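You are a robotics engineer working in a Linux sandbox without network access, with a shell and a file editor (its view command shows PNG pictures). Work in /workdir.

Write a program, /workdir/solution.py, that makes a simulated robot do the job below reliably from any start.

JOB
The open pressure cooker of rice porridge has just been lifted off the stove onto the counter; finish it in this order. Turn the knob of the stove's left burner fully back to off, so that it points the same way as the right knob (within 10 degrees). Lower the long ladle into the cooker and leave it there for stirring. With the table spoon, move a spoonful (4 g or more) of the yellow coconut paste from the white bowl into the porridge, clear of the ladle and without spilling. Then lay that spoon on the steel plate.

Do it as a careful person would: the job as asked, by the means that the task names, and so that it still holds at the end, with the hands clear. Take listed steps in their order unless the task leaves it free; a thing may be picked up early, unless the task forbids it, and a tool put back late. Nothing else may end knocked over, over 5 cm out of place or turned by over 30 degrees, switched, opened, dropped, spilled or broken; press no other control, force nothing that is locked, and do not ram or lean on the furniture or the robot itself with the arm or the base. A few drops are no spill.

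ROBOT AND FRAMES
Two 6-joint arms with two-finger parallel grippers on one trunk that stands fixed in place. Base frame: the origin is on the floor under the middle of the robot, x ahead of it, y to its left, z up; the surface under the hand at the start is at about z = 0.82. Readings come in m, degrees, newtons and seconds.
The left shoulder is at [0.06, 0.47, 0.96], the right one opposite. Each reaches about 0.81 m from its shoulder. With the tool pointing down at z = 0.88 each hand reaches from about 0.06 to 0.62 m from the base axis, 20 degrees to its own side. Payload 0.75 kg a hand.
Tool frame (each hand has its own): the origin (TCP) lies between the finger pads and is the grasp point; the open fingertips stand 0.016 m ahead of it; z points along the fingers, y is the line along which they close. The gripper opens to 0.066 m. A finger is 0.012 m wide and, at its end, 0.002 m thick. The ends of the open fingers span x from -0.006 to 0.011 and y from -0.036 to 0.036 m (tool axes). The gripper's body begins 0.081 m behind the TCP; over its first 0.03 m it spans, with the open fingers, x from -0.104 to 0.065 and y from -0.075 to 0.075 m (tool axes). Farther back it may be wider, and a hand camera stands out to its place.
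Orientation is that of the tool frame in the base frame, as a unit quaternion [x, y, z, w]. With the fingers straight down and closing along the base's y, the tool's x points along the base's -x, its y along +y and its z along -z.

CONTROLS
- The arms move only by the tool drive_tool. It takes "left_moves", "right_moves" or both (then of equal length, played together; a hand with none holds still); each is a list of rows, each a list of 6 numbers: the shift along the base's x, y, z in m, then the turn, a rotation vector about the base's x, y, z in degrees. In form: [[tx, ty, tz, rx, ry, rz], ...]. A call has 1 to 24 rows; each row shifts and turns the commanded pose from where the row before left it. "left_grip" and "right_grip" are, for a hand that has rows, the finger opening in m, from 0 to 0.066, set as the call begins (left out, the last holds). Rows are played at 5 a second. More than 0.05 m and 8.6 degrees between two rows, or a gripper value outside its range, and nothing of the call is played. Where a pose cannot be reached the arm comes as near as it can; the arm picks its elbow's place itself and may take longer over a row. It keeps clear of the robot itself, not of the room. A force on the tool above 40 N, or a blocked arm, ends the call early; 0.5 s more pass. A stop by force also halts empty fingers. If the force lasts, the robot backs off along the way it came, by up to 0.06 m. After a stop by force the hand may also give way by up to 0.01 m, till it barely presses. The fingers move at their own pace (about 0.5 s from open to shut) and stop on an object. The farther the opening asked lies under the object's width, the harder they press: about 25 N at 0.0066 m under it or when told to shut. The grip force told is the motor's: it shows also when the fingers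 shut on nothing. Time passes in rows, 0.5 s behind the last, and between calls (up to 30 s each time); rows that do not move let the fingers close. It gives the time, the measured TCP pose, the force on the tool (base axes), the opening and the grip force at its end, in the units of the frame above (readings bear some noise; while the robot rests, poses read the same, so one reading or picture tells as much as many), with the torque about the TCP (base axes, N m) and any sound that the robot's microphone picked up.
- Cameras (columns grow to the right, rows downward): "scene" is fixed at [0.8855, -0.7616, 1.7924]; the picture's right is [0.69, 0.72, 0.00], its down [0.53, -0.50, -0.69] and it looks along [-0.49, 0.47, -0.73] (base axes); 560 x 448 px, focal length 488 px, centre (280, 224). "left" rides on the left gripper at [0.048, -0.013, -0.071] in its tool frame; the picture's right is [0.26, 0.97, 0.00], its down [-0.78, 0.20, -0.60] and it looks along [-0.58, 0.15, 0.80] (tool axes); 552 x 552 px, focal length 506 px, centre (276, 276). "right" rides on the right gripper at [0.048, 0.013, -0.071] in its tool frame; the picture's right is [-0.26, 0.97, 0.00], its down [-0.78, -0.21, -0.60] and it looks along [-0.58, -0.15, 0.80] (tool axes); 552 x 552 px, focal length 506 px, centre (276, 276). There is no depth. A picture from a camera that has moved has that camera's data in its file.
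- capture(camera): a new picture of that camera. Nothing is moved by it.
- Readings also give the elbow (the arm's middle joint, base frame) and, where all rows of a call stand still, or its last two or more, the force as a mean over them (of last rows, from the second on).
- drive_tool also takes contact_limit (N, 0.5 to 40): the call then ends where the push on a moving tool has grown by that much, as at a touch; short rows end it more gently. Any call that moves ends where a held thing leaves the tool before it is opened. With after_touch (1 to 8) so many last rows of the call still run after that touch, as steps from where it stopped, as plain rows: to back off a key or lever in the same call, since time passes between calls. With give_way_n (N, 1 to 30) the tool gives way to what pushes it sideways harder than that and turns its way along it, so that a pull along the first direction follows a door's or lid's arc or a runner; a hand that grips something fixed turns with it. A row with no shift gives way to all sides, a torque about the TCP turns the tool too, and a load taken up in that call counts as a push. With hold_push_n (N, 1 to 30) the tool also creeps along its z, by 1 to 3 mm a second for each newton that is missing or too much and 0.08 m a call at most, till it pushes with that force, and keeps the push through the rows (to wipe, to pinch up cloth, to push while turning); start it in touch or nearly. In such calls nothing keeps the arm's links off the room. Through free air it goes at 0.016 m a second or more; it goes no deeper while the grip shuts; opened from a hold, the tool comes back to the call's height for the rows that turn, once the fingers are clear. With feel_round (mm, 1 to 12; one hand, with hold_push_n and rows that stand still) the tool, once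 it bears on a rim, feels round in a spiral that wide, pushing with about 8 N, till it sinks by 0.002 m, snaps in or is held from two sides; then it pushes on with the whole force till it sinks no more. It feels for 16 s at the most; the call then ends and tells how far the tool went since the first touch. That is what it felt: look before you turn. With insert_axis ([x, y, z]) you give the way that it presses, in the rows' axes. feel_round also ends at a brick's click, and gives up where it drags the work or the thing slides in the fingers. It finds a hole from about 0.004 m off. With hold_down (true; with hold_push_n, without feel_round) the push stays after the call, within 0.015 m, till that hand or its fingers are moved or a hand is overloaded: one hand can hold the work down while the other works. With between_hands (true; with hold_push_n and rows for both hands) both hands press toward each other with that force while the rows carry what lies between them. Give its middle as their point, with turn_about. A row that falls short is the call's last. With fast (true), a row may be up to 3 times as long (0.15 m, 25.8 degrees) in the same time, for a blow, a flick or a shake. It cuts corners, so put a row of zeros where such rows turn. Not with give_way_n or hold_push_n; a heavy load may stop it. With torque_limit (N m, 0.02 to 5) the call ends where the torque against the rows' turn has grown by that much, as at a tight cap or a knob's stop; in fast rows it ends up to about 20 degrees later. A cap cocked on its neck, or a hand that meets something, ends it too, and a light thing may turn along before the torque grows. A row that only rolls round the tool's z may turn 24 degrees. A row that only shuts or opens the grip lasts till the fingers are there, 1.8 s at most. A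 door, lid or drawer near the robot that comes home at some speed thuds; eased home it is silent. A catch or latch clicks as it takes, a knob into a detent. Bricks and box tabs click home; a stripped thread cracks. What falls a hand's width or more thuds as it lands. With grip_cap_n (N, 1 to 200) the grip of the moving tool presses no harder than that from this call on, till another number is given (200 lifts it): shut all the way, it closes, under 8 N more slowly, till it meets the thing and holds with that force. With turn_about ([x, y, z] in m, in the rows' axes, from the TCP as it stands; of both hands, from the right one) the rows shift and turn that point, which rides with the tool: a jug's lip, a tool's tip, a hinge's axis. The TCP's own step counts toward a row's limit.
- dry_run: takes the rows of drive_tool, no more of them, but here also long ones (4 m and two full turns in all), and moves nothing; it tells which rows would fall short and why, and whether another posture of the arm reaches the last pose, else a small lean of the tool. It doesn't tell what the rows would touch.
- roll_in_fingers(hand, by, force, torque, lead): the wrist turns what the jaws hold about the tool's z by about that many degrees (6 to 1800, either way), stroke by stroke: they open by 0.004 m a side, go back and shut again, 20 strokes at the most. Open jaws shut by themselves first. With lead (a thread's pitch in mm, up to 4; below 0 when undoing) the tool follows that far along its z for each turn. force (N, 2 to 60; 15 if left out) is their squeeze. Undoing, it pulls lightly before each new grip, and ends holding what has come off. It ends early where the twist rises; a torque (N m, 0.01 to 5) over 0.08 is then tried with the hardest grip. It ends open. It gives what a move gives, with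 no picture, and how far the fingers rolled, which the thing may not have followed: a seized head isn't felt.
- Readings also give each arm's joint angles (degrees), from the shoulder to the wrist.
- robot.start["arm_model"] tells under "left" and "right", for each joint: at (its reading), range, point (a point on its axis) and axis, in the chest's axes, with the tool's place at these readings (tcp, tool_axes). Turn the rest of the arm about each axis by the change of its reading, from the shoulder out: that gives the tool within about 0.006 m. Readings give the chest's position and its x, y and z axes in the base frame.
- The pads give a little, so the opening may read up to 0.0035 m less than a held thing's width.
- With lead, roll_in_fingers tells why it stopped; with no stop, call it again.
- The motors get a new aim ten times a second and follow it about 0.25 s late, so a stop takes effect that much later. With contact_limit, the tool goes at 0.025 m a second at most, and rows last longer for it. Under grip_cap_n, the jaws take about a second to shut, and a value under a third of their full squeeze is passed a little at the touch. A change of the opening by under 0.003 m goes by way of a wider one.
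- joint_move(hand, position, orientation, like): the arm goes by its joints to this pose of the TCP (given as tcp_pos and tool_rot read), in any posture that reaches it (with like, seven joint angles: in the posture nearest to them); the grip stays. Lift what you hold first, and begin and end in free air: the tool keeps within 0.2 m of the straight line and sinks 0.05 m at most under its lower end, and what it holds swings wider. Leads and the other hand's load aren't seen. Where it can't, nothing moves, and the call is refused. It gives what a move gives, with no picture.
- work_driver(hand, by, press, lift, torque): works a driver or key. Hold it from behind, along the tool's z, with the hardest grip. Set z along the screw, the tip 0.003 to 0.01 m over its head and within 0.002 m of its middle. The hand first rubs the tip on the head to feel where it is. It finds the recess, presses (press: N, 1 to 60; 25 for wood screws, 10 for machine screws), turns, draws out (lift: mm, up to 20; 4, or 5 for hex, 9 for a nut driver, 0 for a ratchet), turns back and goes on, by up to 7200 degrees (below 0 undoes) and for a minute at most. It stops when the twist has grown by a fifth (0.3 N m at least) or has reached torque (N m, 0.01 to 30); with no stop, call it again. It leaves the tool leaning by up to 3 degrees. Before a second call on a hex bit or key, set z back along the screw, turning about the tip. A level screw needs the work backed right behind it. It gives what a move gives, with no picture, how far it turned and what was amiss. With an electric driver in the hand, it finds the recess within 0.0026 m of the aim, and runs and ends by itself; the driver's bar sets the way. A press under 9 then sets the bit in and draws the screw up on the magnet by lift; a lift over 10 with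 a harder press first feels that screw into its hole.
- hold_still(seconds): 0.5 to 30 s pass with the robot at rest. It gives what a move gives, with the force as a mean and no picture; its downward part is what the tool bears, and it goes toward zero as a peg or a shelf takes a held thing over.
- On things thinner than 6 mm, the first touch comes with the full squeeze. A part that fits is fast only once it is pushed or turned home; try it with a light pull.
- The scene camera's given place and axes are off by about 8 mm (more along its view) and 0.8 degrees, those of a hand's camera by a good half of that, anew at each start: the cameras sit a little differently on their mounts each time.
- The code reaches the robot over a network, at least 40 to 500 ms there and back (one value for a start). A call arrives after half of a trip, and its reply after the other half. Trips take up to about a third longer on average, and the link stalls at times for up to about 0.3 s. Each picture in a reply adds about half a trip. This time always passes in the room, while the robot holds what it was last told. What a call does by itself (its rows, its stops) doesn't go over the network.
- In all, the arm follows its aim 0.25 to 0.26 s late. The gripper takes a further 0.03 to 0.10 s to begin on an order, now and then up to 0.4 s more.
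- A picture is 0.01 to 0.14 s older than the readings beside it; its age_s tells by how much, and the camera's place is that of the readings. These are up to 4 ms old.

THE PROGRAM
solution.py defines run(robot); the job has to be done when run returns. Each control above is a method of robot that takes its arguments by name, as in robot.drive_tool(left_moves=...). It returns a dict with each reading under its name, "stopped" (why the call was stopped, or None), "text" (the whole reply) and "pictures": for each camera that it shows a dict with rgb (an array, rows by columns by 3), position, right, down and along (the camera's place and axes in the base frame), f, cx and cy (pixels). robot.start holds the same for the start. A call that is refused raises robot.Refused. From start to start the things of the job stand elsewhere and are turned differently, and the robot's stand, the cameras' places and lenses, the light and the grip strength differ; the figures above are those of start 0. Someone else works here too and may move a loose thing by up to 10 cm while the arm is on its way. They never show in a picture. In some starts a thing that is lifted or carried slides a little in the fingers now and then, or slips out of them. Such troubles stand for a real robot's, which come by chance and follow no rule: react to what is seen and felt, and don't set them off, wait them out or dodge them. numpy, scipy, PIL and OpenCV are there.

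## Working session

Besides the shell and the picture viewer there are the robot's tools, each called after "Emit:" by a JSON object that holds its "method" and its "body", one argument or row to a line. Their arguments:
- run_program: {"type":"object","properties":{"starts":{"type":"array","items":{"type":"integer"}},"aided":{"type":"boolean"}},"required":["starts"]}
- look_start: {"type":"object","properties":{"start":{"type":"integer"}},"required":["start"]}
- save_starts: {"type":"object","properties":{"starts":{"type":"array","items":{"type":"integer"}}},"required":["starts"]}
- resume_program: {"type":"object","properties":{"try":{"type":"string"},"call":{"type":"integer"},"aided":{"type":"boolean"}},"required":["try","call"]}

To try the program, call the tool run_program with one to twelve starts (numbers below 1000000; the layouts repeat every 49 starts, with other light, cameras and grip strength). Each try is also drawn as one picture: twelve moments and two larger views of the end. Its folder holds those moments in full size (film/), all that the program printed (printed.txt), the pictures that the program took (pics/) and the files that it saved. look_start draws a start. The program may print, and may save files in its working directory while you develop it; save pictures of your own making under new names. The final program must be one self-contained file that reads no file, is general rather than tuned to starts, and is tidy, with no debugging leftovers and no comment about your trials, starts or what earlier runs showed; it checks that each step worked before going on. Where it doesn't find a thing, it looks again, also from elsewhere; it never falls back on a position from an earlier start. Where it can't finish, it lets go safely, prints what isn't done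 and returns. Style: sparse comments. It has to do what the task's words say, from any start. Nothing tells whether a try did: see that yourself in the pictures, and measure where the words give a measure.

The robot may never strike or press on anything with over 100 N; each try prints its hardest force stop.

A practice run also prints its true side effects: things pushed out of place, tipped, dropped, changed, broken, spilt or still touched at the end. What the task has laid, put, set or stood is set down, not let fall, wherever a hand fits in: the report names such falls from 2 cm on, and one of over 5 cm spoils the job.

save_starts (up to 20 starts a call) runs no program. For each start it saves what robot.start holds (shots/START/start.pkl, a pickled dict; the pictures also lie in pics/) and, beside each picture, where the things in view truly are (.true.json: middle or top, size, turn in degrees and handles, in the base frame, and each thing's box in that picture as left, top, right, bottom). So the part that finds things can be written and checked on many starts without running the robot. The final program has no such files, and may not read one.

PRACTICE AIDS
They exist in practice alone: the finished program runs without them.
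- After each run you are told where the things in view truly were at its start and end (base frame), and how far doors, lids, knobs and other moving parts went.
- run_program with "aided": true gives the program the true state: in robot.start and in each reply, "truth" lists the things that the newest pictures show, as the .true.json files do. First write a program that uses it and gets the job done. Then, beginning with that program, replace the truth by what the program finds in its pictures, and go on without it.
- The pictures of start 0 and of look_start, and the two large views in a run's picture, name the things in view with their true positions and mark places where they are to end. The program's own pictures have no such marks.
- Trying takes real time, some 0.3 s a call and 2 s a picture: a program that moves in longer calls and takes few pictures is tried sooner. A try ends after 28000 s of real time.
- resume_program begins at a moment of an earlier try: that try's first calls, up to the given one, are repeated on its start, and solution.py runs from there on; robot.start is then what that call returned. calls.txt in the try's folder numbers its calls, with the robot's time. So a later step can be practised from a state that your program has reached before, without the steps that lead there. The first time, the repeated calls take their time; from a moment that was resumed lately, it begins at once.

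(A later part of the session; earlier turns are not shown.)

```bash
cd /workdir; wc -l src/*.py dev/dbg.py; cat src/1_kin.py src/6_job.py
```

```text
  160 src/1_kin.py
  274 src/2_see.py
   95 src/3_knob.py
  368 src/5_arm.py
  115 src/6_job.py
  137 src/7_pick.py
  132 src/8_steps.py
  101 dev/dbg.py
 1382 total
"""Turn the left burner off, put the ladle in the cooker, add a spoonful of paste, lay the spoon on the plate."""
import itertools

import cv2
import numpy as np
from scipy.ndimage import map_coordinates
from scipy.optimize import least_squares
from scipy.spatial.transform import Rotation

COUNTER = 0.82
UP = np.array([0.0, 0.0, 1.0])
MM, DEG = 1e-3, np.pi / 180
OPEN = 0.066


class Trouble(Exception):
    """A step cannot be finished."""


class Slipped(Trouble):
    """A utensil has left the fingers."""


# ---------------------------------------------------------------- geometry

def rx(a):
    c, s = np.cos(a), np.sin(a)
    return np.array([[1, 0, 0], [0, c, -s], [0, s, c]])


def ry(a):
    c, s = np.cos(a), np.sin(a)
    return np.array([[c, 0, s], [0, 1, 0], [-s, 0, c]])


def rz(a):
    c, s = np.cos(a), np.sin(a)
    return np.array([[c, -s, 0], [s, c, 0], [0, 0, 1]])


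def turn(w):
    return Rotation.from_rotvec(w).as_matrix()


def rotvec(R):
    return Rotation.from_matrix(R).as_rotvec()


def norm(v):
    return np.linalg.norm(v, axis=-1)


class Pose:
    def __init__(self, p=(0, 0, 0), R=np.eye(3)):
        self.p, self.R = np.array(p, float), R

    def __matmul__(self, other):
        if isinstance(other, Pose):
            return Pose(self.p + self.R @ other.p, self.R @ other.R)
        return self.p + np.asarray(other) @ self.R.T

    def __add__(self, shift):
        return Pose(self.p + shift, self.R)

    def __sub__(self, shift):
        return Pose(self.p - shift, self.R)

    @property
    def inverse(self):
        return Pose(-self.R.T @ self.p, self.R.T)

    @property
    def heading(self):
        return bearing(self.R[:, 0])

    @property
    def roll(self):
        return np.arctan2(self.R[2, 1], self.R[2, 2]) / DEG

    def nudged(self, x):
        return Pose(self.p + x[:3], turn(x[3:]) @ self.R)

    def to(self, other):
        return np.r_[other.p - self.p, rotvec(other.R @ self.R.T)]


def lying(p, heading, dip=0.0, roll=0.0):
    """Pose of a thing whose x runs along the heading, dipped below level and rolled about itself."""
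    return Pose(p, rz(heading * DEG) @ ry(dip * DEG) @ rx(roll * DEG))


def bearing(v):
    return np.arctan2(v[1], v[0]) / DEG


def toward(heading):
    return rz(heading * DEG)[:, 0]


def pointing(heading, dip, roll=0.0):
    """Tool axes with the fingers along the heading, dipped below level, and the camera underneath."""
    return rz(heading * DEG) @ ry((90 + dip) * DEG) @ rz(roll * DEG)


# ---------------------------------------------------------------- arm kinematics

UPPER, UPPER_SKEW, FORE, HAND = 0.3059, 11.23 * DEG, 0.30, 0.1998
LIMITS = np.array([[-170, 170], [-100, 69.5], [25, 160], [-170, 170], [6, 123], [-173, 173]]) * DEG
SHOULDER = {'left': np.array([0.06, 0.47, 0.96]), 'right': np.array([0.06, -0.47, 0.96])}
SIGN = {'left': np.array([-1, 1, 1, -1, 1, -1]), 'right': np.ones(6)}
MOUNT = {'left': Pose([0.048, -0.0127, -0.071], turn(np.array([-31.19, -23.97, 72.45]) * DEG)),
         'right': Pose([0.048, 0.0127, -0.071], turn(np.array([-25.67, -33.40, 100.81]) * DEG))}
TIP = np.array([0.003, 0.0, 0.016])


def chain(side, q):
    """Tool pose, and a point on each joint's axis and that axis."""
    waist = rz(q[0])
    elbow = SHOULDER[side] + waist @ ry(q[1] + UPPER_SKEW)[:, 2] * UPPER
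    fore = waist @ ry(q[1] + q[2]) @ rz(q[3])
    wrist = elbow + fore[:, 2] * FORE
    R = fore @ ry(q[4]) @ rz(q[5])
    points = np.array([SHOULDER[side], SHOULDER[side], elbow, wrist, wrist, wrist])
    axes = np.array([UP, waist[:, 1], waist[:, 1], fore[:, 2], fore[:, 1], R[:, 2]])
    return Pose(wrist + R[:, 2] * HAND, R), points, axes


def forward(side, q):
    return chain(side, q)[0]


def solve_joints(side, tool):
    """Joint angles for a tool pose, or None where it is out of range."""
    w = tool.p - tool.R[:, 2] * HAND - SHOULDER[side]
    c = (w @ w - UPPER ** 2 - FORE ** 2) / (2 * UPPER * FORE)
    if abs(c) > 1:
        return None
    bend = np.arccos(c)
    waist = np.arctan2(w[1], w[0])
    shoulder = np.arccos(w[2] / norm(w)) - np.arctan2(FORE * np.sin(bend), UPPER + FORE * c) - UPPER_SKEW
    M = (rz(waist) @ ry(shoulder + bend + UPPER_SKEW)).T @ tool.R
    q = np.array([waist, shoulder, bend + UPPER_SKEW, np.arctan2(M[1, 2], M[0, 2]),
                  np.arccos(np.clip(M[2, 2], -1, 1)), np.arctan2(M[2, 1], -M[2, 0])])
    return q if (q > LIMITS[:, 0]).all() and (q < LIMITS[:, 1]).all() else None


def shoulder_load(side, q):
    tool, points, _ = chain(side, q)
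    out = (np.array([points[2], points[3], tool.p]) - SHOULDER[side]) @ [np.cos(q[0]), np.sin(q[0]), 0]
    return out @ [8.3, 8.8, 4.4]


def trailing(side, q, sliding):
    """How far the soft joints stay behind their command, by gravity and by friction."""
    load = shoulder_load(side, q)
    sag = np.array([0, -0.17 * load, -0.4, 0, -0.25, 0])
    friction = np.array([0.14, 0.28 + 0.105 * abs(load), 0.52, 0.06, 0.15, 0.06])
    return (sag + friction * sliding) * DEG


# ---------------------------------------------------------------- the job

HOME = {'left': Pose([0.3, 0.36, 1.1], pointing(-20, 85)), 'right': Pose([0.3, -0.42, 1.12], pointing(10, 85))}
LOOK_AT = {'left': [(0.29, 0.11), (0.3, -0.06), (0.3, 0.3), (0.43, 0.05), (0.43, 0.3)],
           'right': [(0.3, -0.39), (0.28, -0.16), (0.32, -0.58), (0.44, -0.42), (0.32, 0.02)]}


def grasp(x, dip, lean=0):
    """Tool pose in a utensil's frame with the fingertips on the counter beside its handle."""
    R = rx(lean * DEG) @ pointing(0, dip)
    return Pose([x, 0, 0] - R @ [0.01 if dip < 90 else -0.005, 0, 0.016], R)


def standing(tool, level, gap=0.028):
    """The tool pose raised or lowered so that its lower fingertip is at this level."""
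    tips = tool @ [(x, y * (gap / 2 + 0.002), 0.016) for x in (0.01, -0.005) for y in (-1, 1)]
    return tool + UP * (level - tips[:, 2].min())


def resting(name, pose):
    """A sighted pose as a utensil can lie: level, or the spoon rolled onto one side of its bowl."""
    return lying(pose.p, pose.heading, 0, 15 * np.sign(pose.roll) * (name == 'spoon' and abs(pose.roll) > 7))


class Job:
    def __init__(self, robot):
        self.robot = robot
        self.left, self.right = Arm(robot, 'left'), Arm(robot, 'right')
        pictures = robot.start['pictures']
        self.left.survey(self.left.look(pictures['left']), 'bowl', 'plate', 'knob')
        self.right.survey(self.right.look(pictures['right']), 'cooker')
        scene = View(pictures['scene'])
        for name in ('bowl', 'cooker'):
            known = self.left.places.get(name, self.right.places.get(name))
            pose = Pose(known) if known is not None else find_rim(scene, name, spread([30, 30, 12], 2))
            for arm in (self.left, self.right):
                if pose and name not in arm.places:
                    arm.assume(name, pose.p, 0.03)
        self.in_cooker, self.ladle_heading = np.zeros((0, 4)), 50

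    def use(self, arm):
        other = self.right if arm is self.left else self.left
        for name, place in other.places.items():
            if name not in arm.places:
                arm.assume(name, place, 0.03)
        arm.mind(other, self.in_cooker + np.r_[arm.places.get('cooker', np.zeros(3)), 0])
        return arm

    def park(self, arm):
        if norm(arm.tool.p - HOME[arm.side].p) > 0.03:
            self.use(arm).travel(HOME[arm.side], grip=None if arm.held else OPEN)

    # ---- the knob

    def knob_posture(self):
        """For the end of the downward stroke: the hand off the bowl and the stove, elbow and wrist not straight."""
        arm, best = self.left, (-np.inf, None)
        for heading, dip, roll in itertools.product(range(-52, -19, 4), range(14, 42, 3), (-20, 0, 20)):
            R = pointing(heading, dip, roll)
            q, other = (arm.solve(Pose(arm.places['knob'] + np.array(point) * MM - R @ TIP, R))
                        for point in ((-20, -17, -8), (-17, 26, 12)))
            if q is not None and abs(q[3]) < 105 * DEG and q[4] > 8 * DEG:
                _, _, elbow, forearm, wrist, _ = q / DEG
                clear = min(arm.clearance(q, 0, False), arm.clearance(other, 0, False)) / MM
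                merit = (2 * min(clear - 6, elbow - 40, 5) + 0.15 * min(wrist, 20) + 0.1 * min(elbow, 55)
                         + 0.12 * dip - 0.03 * abs(roll + 10) - 0.12 * abs(heading + 24) - 0.03 * abs(forearm - 20))
                best = max(best, (merit, q, heading), key=lambda entry: entry[0])
        if best[1] is None:
            raise Trouble('the knob is out of reach')
        return best[1:]

    def turn_knob_off(self):
        arm = self.use(self.left)

        def looking(back, swing=0, spot=None):
            R = pointing(swing - 30, min(40 + 0.22 * back, 70))
            offset = np.array([-54 - back, 20 + 0.5 * back, 38 + 0.6 * back]) * MM
            return Pose(arm.places.get('knob', spot) + offset - R @ TIP, R)

        def at(*point):
            return arm.with_tips_at(posture, arm.places['knob'] + np.array(point) * MM)

        for back, side in ((85, 0), (140, 0.1), (170, -0.1), (140, 0.25), (200, 0)):
            goal = looking(back, spot=np.array([0.66, side, HEIGHT['knob']]))
            if arm.clearance(arm.solve(goal)) > 0.02:
                arm.travel(goal)
                if 'knob' in arm.survey(arm.look(), 'bowl', 'knob'):
                    break
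                arm.places.pop('knob', None)
        else:
            raise Trouble('the knob is not to be seen')
        arm.travel(looking(0))
        for attempt in range(10):
            seen = arm.survey(arm.look(), 'knob').get('knob')
            if seen is None or seen.angle is None:
                arm.travel(looking(15 + 8 * attempt, (0, 8, -8)[attempt % 3]), grip=OPEN)
                continue
            if abs(seen.angle) < 5:
                arm.travel(looking(60))
                return
            # Shut fingers press the fin's right end down, then its left end over to upright.
            posture, heading = self.knob_posture()
            y, more = -12 + 8 * np.tan(heading * DEG), min(attempt, 4)
            down = [(-29, y + 2, 28), (-19, y, 18), (-19, y, 6), (-19, y, -6), (-20, y, -10 - more),
                    (-20, y, -10 - more), (-23, y, 12), (-29, y + 2, 32), (-30, 14, 33), (-29, 34, 32)]
            across = [(-26, 33, 29), (-20, 32, 18), (-17, 30, 9), (-16, 25, 8), (-16, 11, 11), (-21, -3 - more, 13),
                      (-22, -4 - more, 13), (-22, -4 - more, 13), (-34, 2, 17), (-46, 12, 30)]
            lead = down if seen.angle > 55 else [(-38, 31, 33)]
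            path = [at(*point) for point in lead + across]
            arm.play(arm.sweep(arm.joints, path[0]) + path[1:], grip=0)
            for _ in range(3):
                if norm(arm.tool @ TIP - arm.places['knob']) < 0.045:
                    arm.move(arm.tool + [-0.022, 0.008, 0.014])
            arm.play(arm.sweep(arm.joints, arm.solve(looking(0))), grip=OPEN)
        raise Trouble('the knob does not come to OFF')
```

```bash
cd /workdir; cat src/5_arm.py src/0*.py
```

```text
# ---------------------------------------------------------------- clearance

def hand_points(side, gap):
    """Points on the gripper, in the tool frame, each with a radius."""
    grid = itertools.product
    rail = [(x, y, z, 0) for x, y, z in grid((-33, 30), range(-76, 77, 19), (-78, -100))]
    camera = [(65, MOUNT[side].p[1] / MM + y, z, 0) for y, z in grid((-12, 12), (-70, -93))]
    housing = [(x, y, z, 0) for x, y, z in grid((-115, -75), (-25, 25), (-95, -135))]
    fingers = [(x, y * (gap / MM / 2 + 28), -50, 0) for x, y in grid((-30, 28), (-1, 1))]
    wrist = [(0, 0, z, 32) for z in range(-120, -201, -20)]
    return np.array(rail + camera + housing + fingers + wrist) * MM


def balls(name, pose):
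    """Spheres that stand for a utensil at a pose."""
    along, _, height = PROFILE[name].T
    x = np.linspace(along[0], along[-1], 14)
    points, radii = np.c_[x, 0 * x, np.interp(x, along, height)], np.full(14, 0.003)
    if name == 'ladle':
        points, radii = np.vstack([points, CUP]), np.r_[radii, CUP_RADIUS]
    return np.c_[pose @ points, radii]


def ease(q):
    """Degrees by which a posture stays off the joints' ends and off a straight elbow or wrist."""
    if q is None:
        return -90
    return min(*((q - LIMITS[:, 0]) / DEG - [0, 0, 15, 0, 4, 0]), *((LIMITS[:, 1] - q) / DEG))


def beyond(sideways, above):
    return np.where((sideways > 0) & (above > 0), np.hypot(sideways, above), np.maximum(sideways, above))


def room_left(points, places):
    """Distance of each point from the robot's base and from the things at these places."""
    xy, z = points[:, :2], points[:, 2]
    gaps = [beyond(xy[:, 0] - 0.17, z - 0.835)]
    gaps += [beyond(norm(xy - shoulder[:2]) - 0.065, z - 0.99) for shoulder in SHOULDER.values()]
    for name, place in places.items():
        if name == 'knob':
            gaps += [beyond(place[0] - xy[:, 0], z - 0.905), beyond(place[0] + 0.03 - xy[:, 0], z - 0.94)]
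        elif name == 'cooker':
            out = norm(xy - place[:2])
            gaps += [beyond(out - 0.095, z - 0.962), beyond(out - 0.108, np.abs(z - 0.954) - 0.008)]
            along = np.clip(place[1] - xy[:, 1], -0.105, 0.225)
            width = 0.022 + 0.2 * np.abs(along)
            gaps.append(beyond(norm(xy - place[:2] + along[:, None] * [0, 1]) - width, np.abs(z - 0.94) - 0.025))
        elif name in RIM_RADIUS:
            gaps.append(beyond(norm(xy - place[:2]) - RIM_RADIUS[name], z - HEIGHT[name]))
    return np.min(gaps, 0)


# ---------------------------------------------------------------- one arm with its camera

LANDMARKS = list(HEIGHT)


class Arm:
    """Poses here are true ones: the readings are put right by a Kalman filter fed with sightings of landmarks."""

    def __init__(self, robot, side):
        self.robot, self.side = robot, side
        # Joint offsets, shoulder flex per N m, camera turn about the fingertips, then x and y of each landmark.
        self.state = np.zeros(10 + 2 * len(LANDMARKS))
        self.doubt = np.diag(np.r_[np.array([0.6, 0.7, 0.7, 1.6, 1.6, 3.5, 0.08, 0.35, 0.35, 0.35]) * DEG,
                                   np.ones(2 * len(LANDMARKS))] ** 2)
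        self.sliding, self.trust = np.zeros(6), 0.8
        self.places, self.obstacles, self.held, self.in_hand = {}, np.zeros((0, 4)), None, None
        self.read(robot.start)
        self.command = self.holding()
        self.mount = find_mount(robot.start['pictures'][side], side, self.gap)

    def read(self, reply):
        self.reading = np.delete(reply[self.side + '_joint angles'], 2) * DEG * SIGN[self.side]
        self.gap = reply[self.side + '_finger_gap']

    def error(self, q):
        return self.state[:6] + np.eye(6)[1] * self.state[6] * (shoulder_load(self.side, q) - 5)

    @property
    def joints(self):
        return self.reading + self.error(self.reading)

    @property
    def tool(self):
        return forward(self.side, self.joints)

    # ---- seeing

    def aim_view(self, view):
        view.pose = self.tool @ Pose(TIP, turn(self.state[7:10])) @ Pose(-TIP) @ self.mount
        return view

    def look(self, picture=None):
        view = self.aim_view(View(picture or self.robot.capture(camera=self.side)['pictures'][self.side]))
        view.hide_fingers(self.tool, self.gap)
        return view

    def look_past(self):
        """A view without the utensil in hand."""
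        view = self.look()
        if self.held:
            points = self.tool @ self.in_hand @ SHAPES[self.held].points
            view.hide(cv2.convexHull(np.int32(view.project(points[(view.pose.inverse @ points)[:, 2] > 0.01])))[:, 0], 8)
        return view

    def effect(self, point):
        """How the pose of a thing seen at this point follows the filter's state."""
        tool, points, axes = chain(self.side, self.joints)
        points = np.vstack([points, points[1], [tool @ TIP] * 3])
        axes = np.vstack([axes, axes[1] * (shoulder_load(self.side, self.reading) - 5), tool.R.T])
        return np.pad(np.hstack([np.cross(axes, point - points), axes]).T, ((0, 0), (0, 2 * len(LANDMARKS))))

    def sighting_doubt(self, point):
        H = self.effect(point)
        return H @ self.doubt @ H.T + np.diag(spread([25, 25, 4], 0.7) ** 2)

    def learn(self, name, pose):
        k = slice(10 + 2 * LANDMARKS.index(name), 12 + 2 * LANDMARKS.index(name))
        H = self.effect(pose.p)
        play = H[:, :6] * np.array([0.1, 0.15, 0.15, 0.3, 0.3, 0.3]) * DEG
        noise = (np.linalg.inv(pose.information + np.diag(spread(300, 60) ** -2)) + play @ play.T
                 + np.diag(spread(1.2, 0.3) ** 2))
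        H[:2, k] = -np.eye(2)
        for moved in (False, True):
            if moved or name not in self.places:
                self.assume(name, pose.p, 0.1)
            miss = pose.to(Pose(np.r_[self.state[k], HEIGHT[name]]))
            weight = np.linalg.inv(H @ self.doubt @ H.T + noise)
            if miss @ weight @ miss < 22:
                gain = self.doubt @ H.T @ weight
                self.state += gain @ miss
                self.doubt -= gain @ H @ self.doubt
                break
        for i, other in enumerate(LANDMARKS):
            if other in self.places:
                self.places[other] = np.r_[self.state[10 + 2 * i:12 + 2 * i], HEIGHT[other]]

    def assume(self, name, place, doubt):
        k = slice(10 + 2 * LANDMARKS.index(name), 12 + 2 * LANDMARKS.index(name))
        self.state[k], self.doubt[k], self.doubt[:, k] = place[:2], 0, 0
        self.doubt[k, k] = np.eye(2) * doubt ** 2
        self.places[name] = np.r_[place[:2], HEIGHT[name]]

    def survey(self, view, *names):
        """Find landmarks in a fresh view and learn from them; gives those found, as they lie before the hand."""
        found = {}
        for name in names:
            doubt = self.sighting_doubt(self.places.get(name, view.pose @ [0, 0, 0.4]))
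            if name == 'knob':
                pose = find_dial(view, doubt, self.places.get(name))
            else:
                pose = find_rim(view, name, doubt)
            if pose:
                found[name] = pose, view.pose.inverse @ pose
                self.learn(name, pose)
                self.aim_view(view)
        for pose, seen in found.values():
            pose.p, pose.R = view.pose @ seen.p, view.pose.R @ seen.R
        return {name: pose for name, (pose, _) in found.items()}

    # ---- planning

    def body(self, q, gap, load=True):
        tool, points, _ = chain(self.side, q)
        hand = hand_points(self.side, gap)
        if self.held and load:
            hand = np.vstack([hand, balls(self.held, self.in_hand)])
        fore = np.c_[np.linspace(points[2], points[3], 7), np.full(7, 0.035)]
        return np.vstack([np.c_[tool @ hand[:, :3], hand[:, 3]], fore])

    def clearance(self, q, gap=OPEN, tips=True, but=None):
        """Least distance of the arm and its load from the room and the other arm, but for the vessel worked in."""
        if q is None:
            return -1.0
        gap = self.gap if self.held else gap
        body = self.body(q, gap, load=but is None)
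        above = (body[:, 2] - body[:, 3]).min() - COUNTER
        if tips:
            ends = forward(self.side, q) @ [TIP + [0, gap / 2, 0], TIP - [0, gap / 2, 0]]
            body = np.vstack([body, np.c_[ends, [0.005] * 2]])
        room = room_left(body[:, :3], {name: place for name, place in self.places.items() if name != but})
        apart = norm(body[:, None, :3] - self.obstacles[:, :3]) - self.obstacles[:, 3]
        return min(above, (np.minimum(room, apart.min(1, initial=1)) - body[:, 3]).min())

    def rate(self, way, **options):
        """Merit of a run of tool poses: 0 where it is well clear and easy on the joints, -inf where it will not do."""
        path = [self.solve(tool) for tool in way]
        easy = min(map(ease, path))
        clear = min(self.clearance(q, **options) for q in path) / MM if easy > 0 else 0
        return min(clear - 14, 0) + min(easy - 7, 0) if clear > 4 else -np.inf

    def best_way(self, ways, **options):
        """Of (liking, tool poses), the best that can be followed, with its merit."""
        best = (-np.inf, None)
        for liking, way in sorted(ways, key=lambda entry: -entry[0]):
            merit = liking + self.rate(way, **options) if liking > best[0] else -np.inf
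            if merit > best[0] and self.lines(way[1:], begin=way[0]):
                best = merit, way
        return best

    def mind(self, other, extra=np.zeros((0, 4))):
        """Take the other arm, where it stands now, and further spheres as obstacles."""
        self.obstacles = np.vstack([other.body(other.joints, OPEN)[::2] + [0, 0, 0, 0.025], extra,
                                    np.r_[other.tool.p, 0.05]])

    def solve(self, tool):
        return solve_joints(self.side, tool)

    def with_tips_at(self, q, point):
        """The posture with the same wrist angles that has the fingertips at this point."""
        q = q.copy()
        for _ in range(10):
            tool, points, axes = chain(self.side, q)
            step = np.linalg.solve(np.cross(axes[:3], tool @ TIP - points[:3]).T, point - tool @ TIP)
            q[:3] += step / max(1, norm(step) / 0.3)
        return np.clip(q, *LIMITS.T)

    def nearest(self, q, goal):
        """The posture near q that comes closest to a pose just out of range, or None."""
        def miss(q):
            return forward(self.side, q).to(goal) / spread(1, 2)

        found = least_squares(miss, np.clip(q, *(LIMITS + [1e-6, -1e-6]).T), bounds=LIMITS.T, max_nfev=20)
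        return found.x if norm(found.fun) < 4 else None

    def lines(self, waypoints, step=0.04, begin=None):
        """Joint angles along straight lines through the waypoints, or None. From a given beginning they are exact."""
        path, here = [self.solve(begin) if begin else self.joints], begin or self.tool
        for there in waypoints:
            x = here.to(there)
            count = int(max(norm(x[:3]) / step, norm(x[3:]) / min(7 * DEG, step * 6))) + 1
            for i in range(count):
                tool = here.nudged(x * (i + 1) / count)
                q = self.solve(tool)
                if q is None or np.abs(q - path[-1]).max() > 0.7:
                    q = None if begin else self.nearest(path[-1], tool)
                    if q is None:
                        return None
                path.append(q)
            here = there
        return path[1:]

    def sweep(self, a, b):
        """Joint angles evenly between two postures, a row apart."""
        poses = [forward(self.side, q) for q in np.linspace(a, b, 9)]
        steps = np.array([one.to(two) for one, two in zip(poses, poses[1:])])
        rows = np.maximum(norm(steps[:, :3]) / 0.046, norm(steps[:, 3:]) / (8 * DEG))
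        rows = np.r_[0, np.cumsum(np.maximum(rows, np.abs(b - a).max() / (8 * 18 * DEG)) + 1e-6)]
        shares = np.interp(np.linspace(0, rows[-1], int(rows[-1]) + 2)[1:], rows, np.linspace(0, 1, 9))
        return [a + (b - a) * share for share in shares]

    def route(self, goal):
        """A path to the goal that keeps as clear as its ends do, by way of higher poses if need be."""
        ends = [self.joints, self.solve(goal)]
        if ends[1] is None:
            return None
        needed = [min(0.025, self.clearance(q) - 0.003) for q in ends]
        for rise, fall in sorted(itertools.product((0, 0.05, 0.1, 0.17, 0.25), repeat=2), key=sum):
            vias = [self.raised(self.tool, rise), self.raised(goal, fall)]
            if any(q is None for q in vias):
                continue
            legs = [self.sweep(ends[0], vias[0]) if rise else [], self.sweep(vias[0] if rise else ends[0], vias[1]),
                    self.sweep(vias[1], ends[1]) if fall else []]
            path = legs[0] + legs[1] + legs[2]
            if all(self.clearance(q) > min(needed[0] + 0.006 * i, needed[1] + 0.006 * (len(path) - 1 - i), 0.025)
                   and forward(self.side, q).p[2] > min(self.tool.p[2], goal.p[2], 0.95) - 0.01
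                   for i, q in enumerate(path)):
                return path
        return None

    def raised(self, tool, rise):
        inward = (SHOULDER[self.side] - tool.p) * [1, 1, 0]
        postures = (self.solve(tool + UP * rise + inward / norm(inward) * rise * k) for k in (0, 0.3, 0.7))
        return next((q for q in postures if q is not None), self.joints if not rise else None)

    # ---- moving

    def holding(self):
        """The command that would hold the arm where it reads."""
        return forward(self.side, self.reading + trailing(self.side, self.reading, self.sliding))

    def play(self, path, grip=None, rest=0, free=True, **options):
        """Drive through joint angles, leading the command by what the joints trail. Gives the reason for a stop."""
        q, rows = self.reading, []
        for true in path:
            wanted = true - self.error(true)
            self.sliding = np.clip(self.sliding + (wanted - q) / (0.15 * DEG), -1, 1)
            q, before = wanted, self.command
            self.command = forward(self.side, q + trailing(self.side, q, self.sliding))
            row = before.to(self.command) / [1, 1, 1, DEG, DEG, DEG]
            parts = int(max(norm(row[:3]) / 0.0495, norm(row[3:]) / 8.5)) + 1
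            rows += [(row / parts).tolist()] * parts
        rows += [[0.0] * 6] * rest
        if grip is not None:
            options[self.side + '_grip'] = grip
        for i in range(0, len(rows), 24):
            self.reply = self.robot.drive_tool(**{self.side + '_moves': rows[i:i + 24]}, **options)
            self.read(self.reply)
            stop = self.reply['stopped'] or next((key for key in self.reply if 'out of reach' in key), None)
            if stop:
                self.sliding, self.trust = np.zeros(6), 0.8
                self.command = self.holding()
            if self.held and grip is None and self.gap < 0.0008:
                name, self.held = self.held, None
                raise Slipped(f'the {name} has slipped from the fingers')
            if stop:
                return stop
        if free and len(path):
            self.command = self.command.nudged(self.trust * self.command.to(self.holding()))
            self.trust = max(0.3, self.trust * 0.65)
        return None

    def move(self, *waypoints, step=0.04, **options):
        path = self.lines(waypoints, step)
        if path is None:
            raise Trouble(f'the {self.side} arm cannot follow a path')
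        return self.play(path, **options)

    def settle(self, goal, within=0.002):
        for _ in range(3):
            if norm(self.tool @ TIP - goal @ TIP) > within:
                self.command = self.command.nudged(0.5 * self.command.to(self.holding()))
                self.move(goal)

    def travel(self, goal, **options):
        for _ in range(3):
            path = self.route(goal)
            if path is None:
                break
            self.play(path, **options)
            if norm(self.tool.p - goal.p) < 0.025 and norm(self.tool.to(goal)[3:]) < 6 * DEG:
                return
        raise Trouble(f'the {self.side} arm finds no clear way')

    def watch(self, spot, distance, dip, heading=None):
        """Take a view of a spot from about this distance and direction."""
        heading = bearing(spot - SHOULDER[self.side]) if heading is None else heading
        changes = itertools.product((0, 15, -15, 35, -35), (0, -10, 10, -20, -30), (0, 0.06, 0.12, 0.2))
        for swing, tip, back in sorted(changes, key=lambda c: abs(c[0]) / 20 + abs(c[1]) / 10 + c[2] / 0.06):
            sight = lying((0, 0, 0), heading + swing, dip + tip).R[:, 0]
            R = pointing(heading + swing, dip + tip + 36)
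            R = turn(np.cross(R @ self.mount.R[:, 2], sight)) @ R
            goal = Pose(spot - sight * (distance + back) - R @ self.mount.p, R)
            q = self.solve(goal)
            if self.clearance(q) > 0.035 and ease(q) > 3 and self.route(goal):
                self.travel(goal, grip=None if self.held else OPEN)
                return self.look_past()
        return None

    def touch(self, goal):
        """Go slowly down through the goal till the counter is met. The joints' friction can feign a touch."""
        for force in (7, 8, 10, 13, 16, 20):
            self.move(goal - UP * 0.008, step=0.004, contact_limit=force, free=False)
            if self.tool.p[2] < goal.p[2] + 0.004:
                break

    def lower(self, goal):
        """Go slowly down a little past the goal, so that what is held comes to bear."""
        self.move(goal - UP * 0.003, step=0.005, free=False)

    def set_grip(self, gap):
        for _ in range(3):
            if not self.play([], grip=gap, rest=3):
                break

cat: 'src/0*.py': No such file or directory
```

```bash
cd /workdir; cat src/7_pick.py src/8_steps.py
```

```text
    # ---- finding things

    def sight(self, arm, view, name, near=None):
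        doubt = arm.sighting_doubt(view.pose @ [0, 0, 0.25]) + np.diag(spread(0, 0, 6) ** 2)
        if near:
            shifts = np.array(list(itertools.product([0], (0, -4, 4, -8, 8), (0, -4, 4)))) * MM
            return best_fit(view, name, [near @ Pose(shift) for shift in shifts], doubt, whole=False)
        return best_fit(view, name, search(view, SHAPES[name], COUNTER, range(0, 360, 3), 5, least=0.6), doubt)

    def find_utensil(self, arm, name, last=None):
        spots = ([last[:2]] if last is not None else []) + LOOK_AT[arm.side]
        along = -90 if arm is self.left else 90
        for heading, spot in itertools.product((along, along / 3), spots):
            view = arm.watch(np.r_[spot, COUNTER], 0.4 if name == 'ladle' else 0.33, 68, heading)
            if view:
                arm.survey(view, 'cooker', 'bowl', 'plate')
                pose = self.sight(arm, view, name)
                if pose:
                    return resting(name, pose)
        raise Trouble(f'the {name} is not to be seen')

    def find_vessel(self, arm, name, distance=0.33):
        """Look at a vessel where it was last seen, then round about. Gives the view."""
        self.use(arm)
        spots = [(arm.places[name][:2], distance + back) for back in (0, 0.1)] if name in arm.places else []
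        spots += [((0.42, y), 0.42) for y in sorted(np.arange(-0.3, 0.7, 0.2), key=lambda y: abs(y - SHOULDER[arm.side][1] / 2))]
        for spot, distance in spots:
            view = arm.watch(np.r_[spot, HEIGHT[name]], distance, 50)
            if view and arm.survey(view, name):
                return view
        raise Trouble(f'the {name} is not to be seen')

    def follow(self, watcher, arm, name, distance=0.33):
        """Let the watcher look at a vessel; if it has been moved, tell the other arm. Gives whether it has."""
        before = watcher.places[name]
        self.find_vessel(watcher, name, distance)
        moved = norm(watcher.places[name] - before) > 0.015
        if moved:
            arm.assume(name, arm.places[name] + watcher.places[name] - before, 0.01)
        self.use(arm)
        return moved

    # ---- taking and putting down

    def best_grasp(self, arm, thing, options):
        """Of the options (liking, grasp), the best at this place: tool poses from the grasp outward."""
        tools = [(liking, standing(thing @ hold, thing.p[2])) for liking, hold in options]
        return arm.best_way([(liking, [tool + out * back for back in (0, 0.025, 0.055, 0.09)])
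                             for liking, tool in tools for out in (UP, -tool.R[:, 2])], gap=0.045)[1]

    def take(self, arm, name, thing, way):
        """Close in with a look at each stage, pinch the handle and lift. Gives where it lies if that has changed."""
        way = [thing.inverse @ tool for tool in way]
        x = (way[0] @ TIP)[0]
        half, height = (np.interp(x, PROFILE[name][:, 0], column) for column in PROFILE[name].T[1:])
        pinched = np.array([x, 0, height])
        view = arm.watch(thing @ [NECK[name] - 0.03, 0, 0], 0.21, 50, bearing(thing.R @ way[0].R[:, 1]) - 90)
        for near in (False, True):
            if near:
                arm.travel(thing @ way[3], grip=OPEN)
                arm.move(thing @ way[1], step=0.02)
                view = arm.look()
            seen = self.sight(arm, view, name, near and thing) if view else thing
            rests = seen and (lying(seen.p, seen.heading, 0, thing.roll) if near else resting(name, seen))
            if not seen or norm(seen.p - thing.p) > 0.025 or norm(rests.to(thing)[3:]) > 10 * DEG:
                arm.move(arm.tool + UP * 0.05 * near)
                return None if near else rests
            thing = Pose(seen @ pinched, rests.R) @ Pose(-pinched)
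        goal = thing @ way[0]
        arm.move(goal + UP * 0.011, step=0.012, grip=2 * half + 0.018)
        arm.settle(goal + UP * 0.011)
        arm.touch(goal)
        arm.set_grip(0)
        lies = arm.tool.inverse @ (thing + UP * (arm.tool.p - standing(goal, thing.p[2], 2 * half).p)[2])
        if abs(arm.gap - 2 * half) < 0.005:
            arm.held, arm.in_hand = name, lies + [0, -(lies @ pinched)[1], 0]
        else:
            arm.set_grip(2 * half + 0.022)
        arm.move(arm.tool + UP * 0.01, thing @ way[2], step=0.015)
        return None

    def pick_up(self, arm, name):
        last, thing = arm.tool.p if arm.in_hand else None, None
        for _ in range(9):
            thing = thing or self.find_utensil(self.use(arm), name, last)
            way = self.best_grasp(arm, thing, self.ladle_grasps() if name == 'ladle' else self.spoon_grasps())
            last, thing = thing.p, self.take(arm, name, thing, way) if way else self.shift(arm, name, thing)
            if arm.held:
                return
        raise Trouble(f'the {name} cannot be picked up')

    def free_places(self, arm, name):
        """Places on the counter where a utensil lies clear of everything and is easy to take, the best first."""
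        side, edge = np.sign(SHOULDER[arm.side][1]), self.left.places['knob'][0] - 0.455
        ys = (0.1, 0.04, 0.16, -0.02) if name == 'spoon' else (0.42, 0.5, 0.34)
        for y, x in itertools.product(ys, (0.075, 0.05, 0.11)):
            pose = lying((edge + x, side * y, COUNTER), -95 * side)
            if room_left(balls(name, pose)[:, :3], arm.places).min() > 0.03:
                yield pose

    def shift(self, arm, name, thing):
        """Take a utensil from above and lay it where it can be taken for use. Gives where it lies then."""
        grasps = [(-0.1 * abs(dip - 80) - 100 * abs(x - 0.01) - 3 * bool(flip), lying((x, 0, 0), flip) @ grasp(0, dip))
                  for x, dip, flip in itertools.product((0.01, -0.015, -0.035), (80, 68, 95), (0, 180))]
        for place in self.free_places(arm, name):
            if self.best_grasp(arm, place, self.ladle_grasps() if name == 'ladle' else self.spoon_grasps()):
                way = self.best_grasp(arm, thing, [(liking + arm.rate([place @ hold + UP * z for z in (0, 0.07)]), hold)
                                                   for liking, hold in grasps])
                if way:
                    seen = self.take(arm, name, thing, way)
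                    if not arm.held:
                        return seen
                    self.put_down(arm, place)
                    return place
        raise Trouble(f'the {name} lies where the hand cannot get at it')

    def put_down(self, arm, place):
        goal = place @ arm.in_hand.inverse
        arm.travel(goal + UP * 0.06)
        arm.move(goal + UP * 0.012, step=0.015)
        arm.lower(goal)
        self.release(arm)

    def release(self, arm):
        arm.held = None
        arm.set_grip(arm.gap + 0.022)
        arm.move(arm.tool + UP * 0.02, arm.tool + UP * 0.045 - arm.tool.R[:, 2] * 0.025, step=0.015)

    def persist(self, step):
        """Carry a step out, beginning it anew when the utensil slips from the fingers."""
        for _ in range(3):
            try:
                return step()
            except Slipped as why:
                print(f'Trying again: {why}.')
        return step()

    # ---- the ladle

    def ladle_way(self, in_hand):
        """The best way to put the cup on the floor by the cooker's wall and the handle on the rim, with its merit."""
        arm, ways = self.right, []
        for heading in (50, 40, 60, 30, 70, 20, -130, -140, -120, -150, -110):
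            way = [lying(np.r_[arm.places['cooker'][:2], z] + toward(heading) * out, heading, pitch) @ Pose(-CUP)
                   @ in_hand.inverse for out, z, pitch in ((0, 1.03, 15), (0.022, 0.955, 33), (0.04, 0.885, 49), (0.045, 0.857, 49))]
            ways.append((-0.15 * abs(heading % 180 - 48) - 2 * (heading < 0), way))
        return arm.best_way(ways, but='cooker')

    def ladle_grasps(self):
        options = []
        for x, dip, lean in itertools.product((12, -4, 28), (48, 54, 60, 68, 76), (0, -10, 10, -18, 18)):
            hold = grasp(x * MM, dip, lean)
            merit = self.ladle_way(hold.inverse)[0]
            options.append((merit - 0.15 * abs(x - 16) - 0.1 * abs(dip - 52) - 0.5 * abs(lean), hold))
        return options

    def put_ladle(self):
        arm = self.right
        self.find_vessel(self.left, 'cooker', 0.36)
        self.park(self.left)
        self.find_vessel(arm, 'cooker')
        self.pick_up(arm, 'ladle')
        arm.look()
        for _ in range(4):
            way = self.ladle_way(arm.in_hand)[1]
            if way is None:
                raise Trouble('the cooker is out of reach')
            arm.travel(way[0])
            if not self.follow(self.left, arm, 'cooker', 0.36):
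                break
        arm.look()
        arm.move(*way[1:3], step=0.018)
        arm.settle(way[2], 0.003)
        arm.lower(way[3])
        ladle = arm.tool @ arm.in_hand
        self.release(arm)
        self.ladle_heading = ladle.heading
        self.in_cooker = balls('ladle', ladle - arm.places['cooker']) + [0, 0, 0, 0.015]
        self.park(arm)
        self.find_vessel(self.left, 'cooker', 0.36)

    # ---- the spoon

    def spoon_at(self, in_hand, point, heading, pitch=0, roll=0):
        """Tool pose that has the middle of the spoon's bowl at a point."""
        return lying(point, heading, pitch, roll) @ Pose(-SCOOP) @ in_hand.inverse

    def scooping_way(self, in_hand, deeper=0):
        """From above the bowl, two strokes through the paste and out again with the spoon level."""
        arm, ways = self.left, []
        stroke = [(-24, 1, 44), (-24, -24 - deeper, 44), (-14, -26 - deeper, 41), (0, -28 - deeper, 37), (11, -28 - deeper, 35)]
        steps = [(-10, 71, 20), (-20, 26, 40), *stroke, (9, -4, 29), *stroke, (11, -20, 29), (11, -9, 20), (9, 9, 10), (5, 40, 4)]
        for swing in (0, -15, 15, -30, 30, -45, 45, -60):
            heading = bearing(arm.places['bowl'] - SHOULDER['left']) + swing
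            ways.append((-0.05 * abs(swing + 5), [
                self.spoon_at(in_hand, arm.places['bowl'] + (toward(heading) * ahead + UP * up) * MM, heading, pitch)
                for ahead, up, pitch in steps]))
        return arm.best_way(ways, but='bowl')

    def tipping_way(self, in_hand):
        """Roll the spoon over with its load above the porridge, to one side of the ladle."""
        arm, ways = self.left, []
        spot = arm.places['cooker'] + toward(self.ladle_heading % 180 + (100 if self.ladle_heading > 0 else 80)) * 0.05
        for swing, pitch, side, short in itertools.product((0, -12, 12, -24), (10, 0, -10), (1, -1), (0, 0.02, 0.04)):
            heading = bearing(spot - SHOULDER['left']) + swing
            way = [self.spoon_at(in_hand, spot + UP * 0.038 - toward(heading) * (0.01 + short * max(1 - roll / 50, 0)),
                                 heading, pitch, side * roll) for roll in (0, 25, 50, 80, 115)]
            ways.append((-0.1 * abs(swing) - 0.15 * abs(pitch - 5) - 150 * short, way))
        return arm.best_way(ways)

    def laying_way(self, in_hand):
        arm, ways = self.left, []
        for heading in range(-110, 111, 20):
            spoon = lying(np.r_[arm.places['plate'][:2], COUNTER + 0.007] - toward(heading) * 0.005, heading, 4)
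            ways.append((-0.03 * abs(heading + 60), [spoon @ in_hand.inverse + UP * up for up in (0.12, 0.06, 0)]))
        return arm.best_way(ways, but='plate')

    def spoon_grasps(self):
        options = []
        for x, dip in itertools.product((-19, -23), (48, 52, 56, 61, 66)):
            hold = grasp(x * MM, dip)
            merit = self.scooping_way(hold.inverse)[0] + self.tipping_way(hold.inverse)[0]
            options.append((merit - 0.4 * abs(x + 19) - 0.3 * abs(dip - 48), hold))
        return options

    def planned(self, plan, what):
        way = plan(self.left.in_hand)[1]
        if way is None:
            raise Trouble(f'the {what} is out of reach')
        return way

    def add_paste(self):
        arm = self.left
        for name in ('plate', 'bowl'):
            self.find_vessel(arm, name, 0.3)
        self.pick_up(arm, 'spoon')
        arm.look()
        arm.travel(self.planned(self.scooping_way, 'bowl')[0])
        arm.survey(arm.look_past(), 'bowl')
        way = self.planned(self.scooping_way, 'bowl')
        arm.move(*way[1:3], step=0.015)
        arm.settle(way[2])
        arm.move(*way[3:], step=0.008)
        arm.travel(way[0] + UP * 0.04)
        arm.look()
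        self.find_vessel(self.right, 'bowl')
        self.find_vessel(self.right, 'cooker', 0.38)
        way = self.planned(self.tipping_way, 'cooker')
        self.use(arm).travel(way[0] + UP * 0.03 - way[0].R[:, 2] * 0.05)
        arm.survey(arm.look_past(), 'cooker')
        way = self.planned(self.tipping_way, 'cooker')
        arm.move(*way, step=0.02, rest=4)
        self.right.look()
        arm.move(*way[::-1])
        arm.look()

    def lay_spoon(self):
        arm = self.use(self.left)
        if not arm.held:
            self.pick_up(arm, 'spoon')
        arm.travel(self.planned(self.laying_way, 'plate')[0])
        arm.survey(arm.look_past(), 'plate')
        self.put_down(arm, self.planned(self.laying_way, 'plate')[-1] @ arm.in_hand)
        self.find_vessel(arm, 'plate', 0.3)

    def withdraw(self):
        for arm in (self.left, self.right):
            self.park(arm)
```

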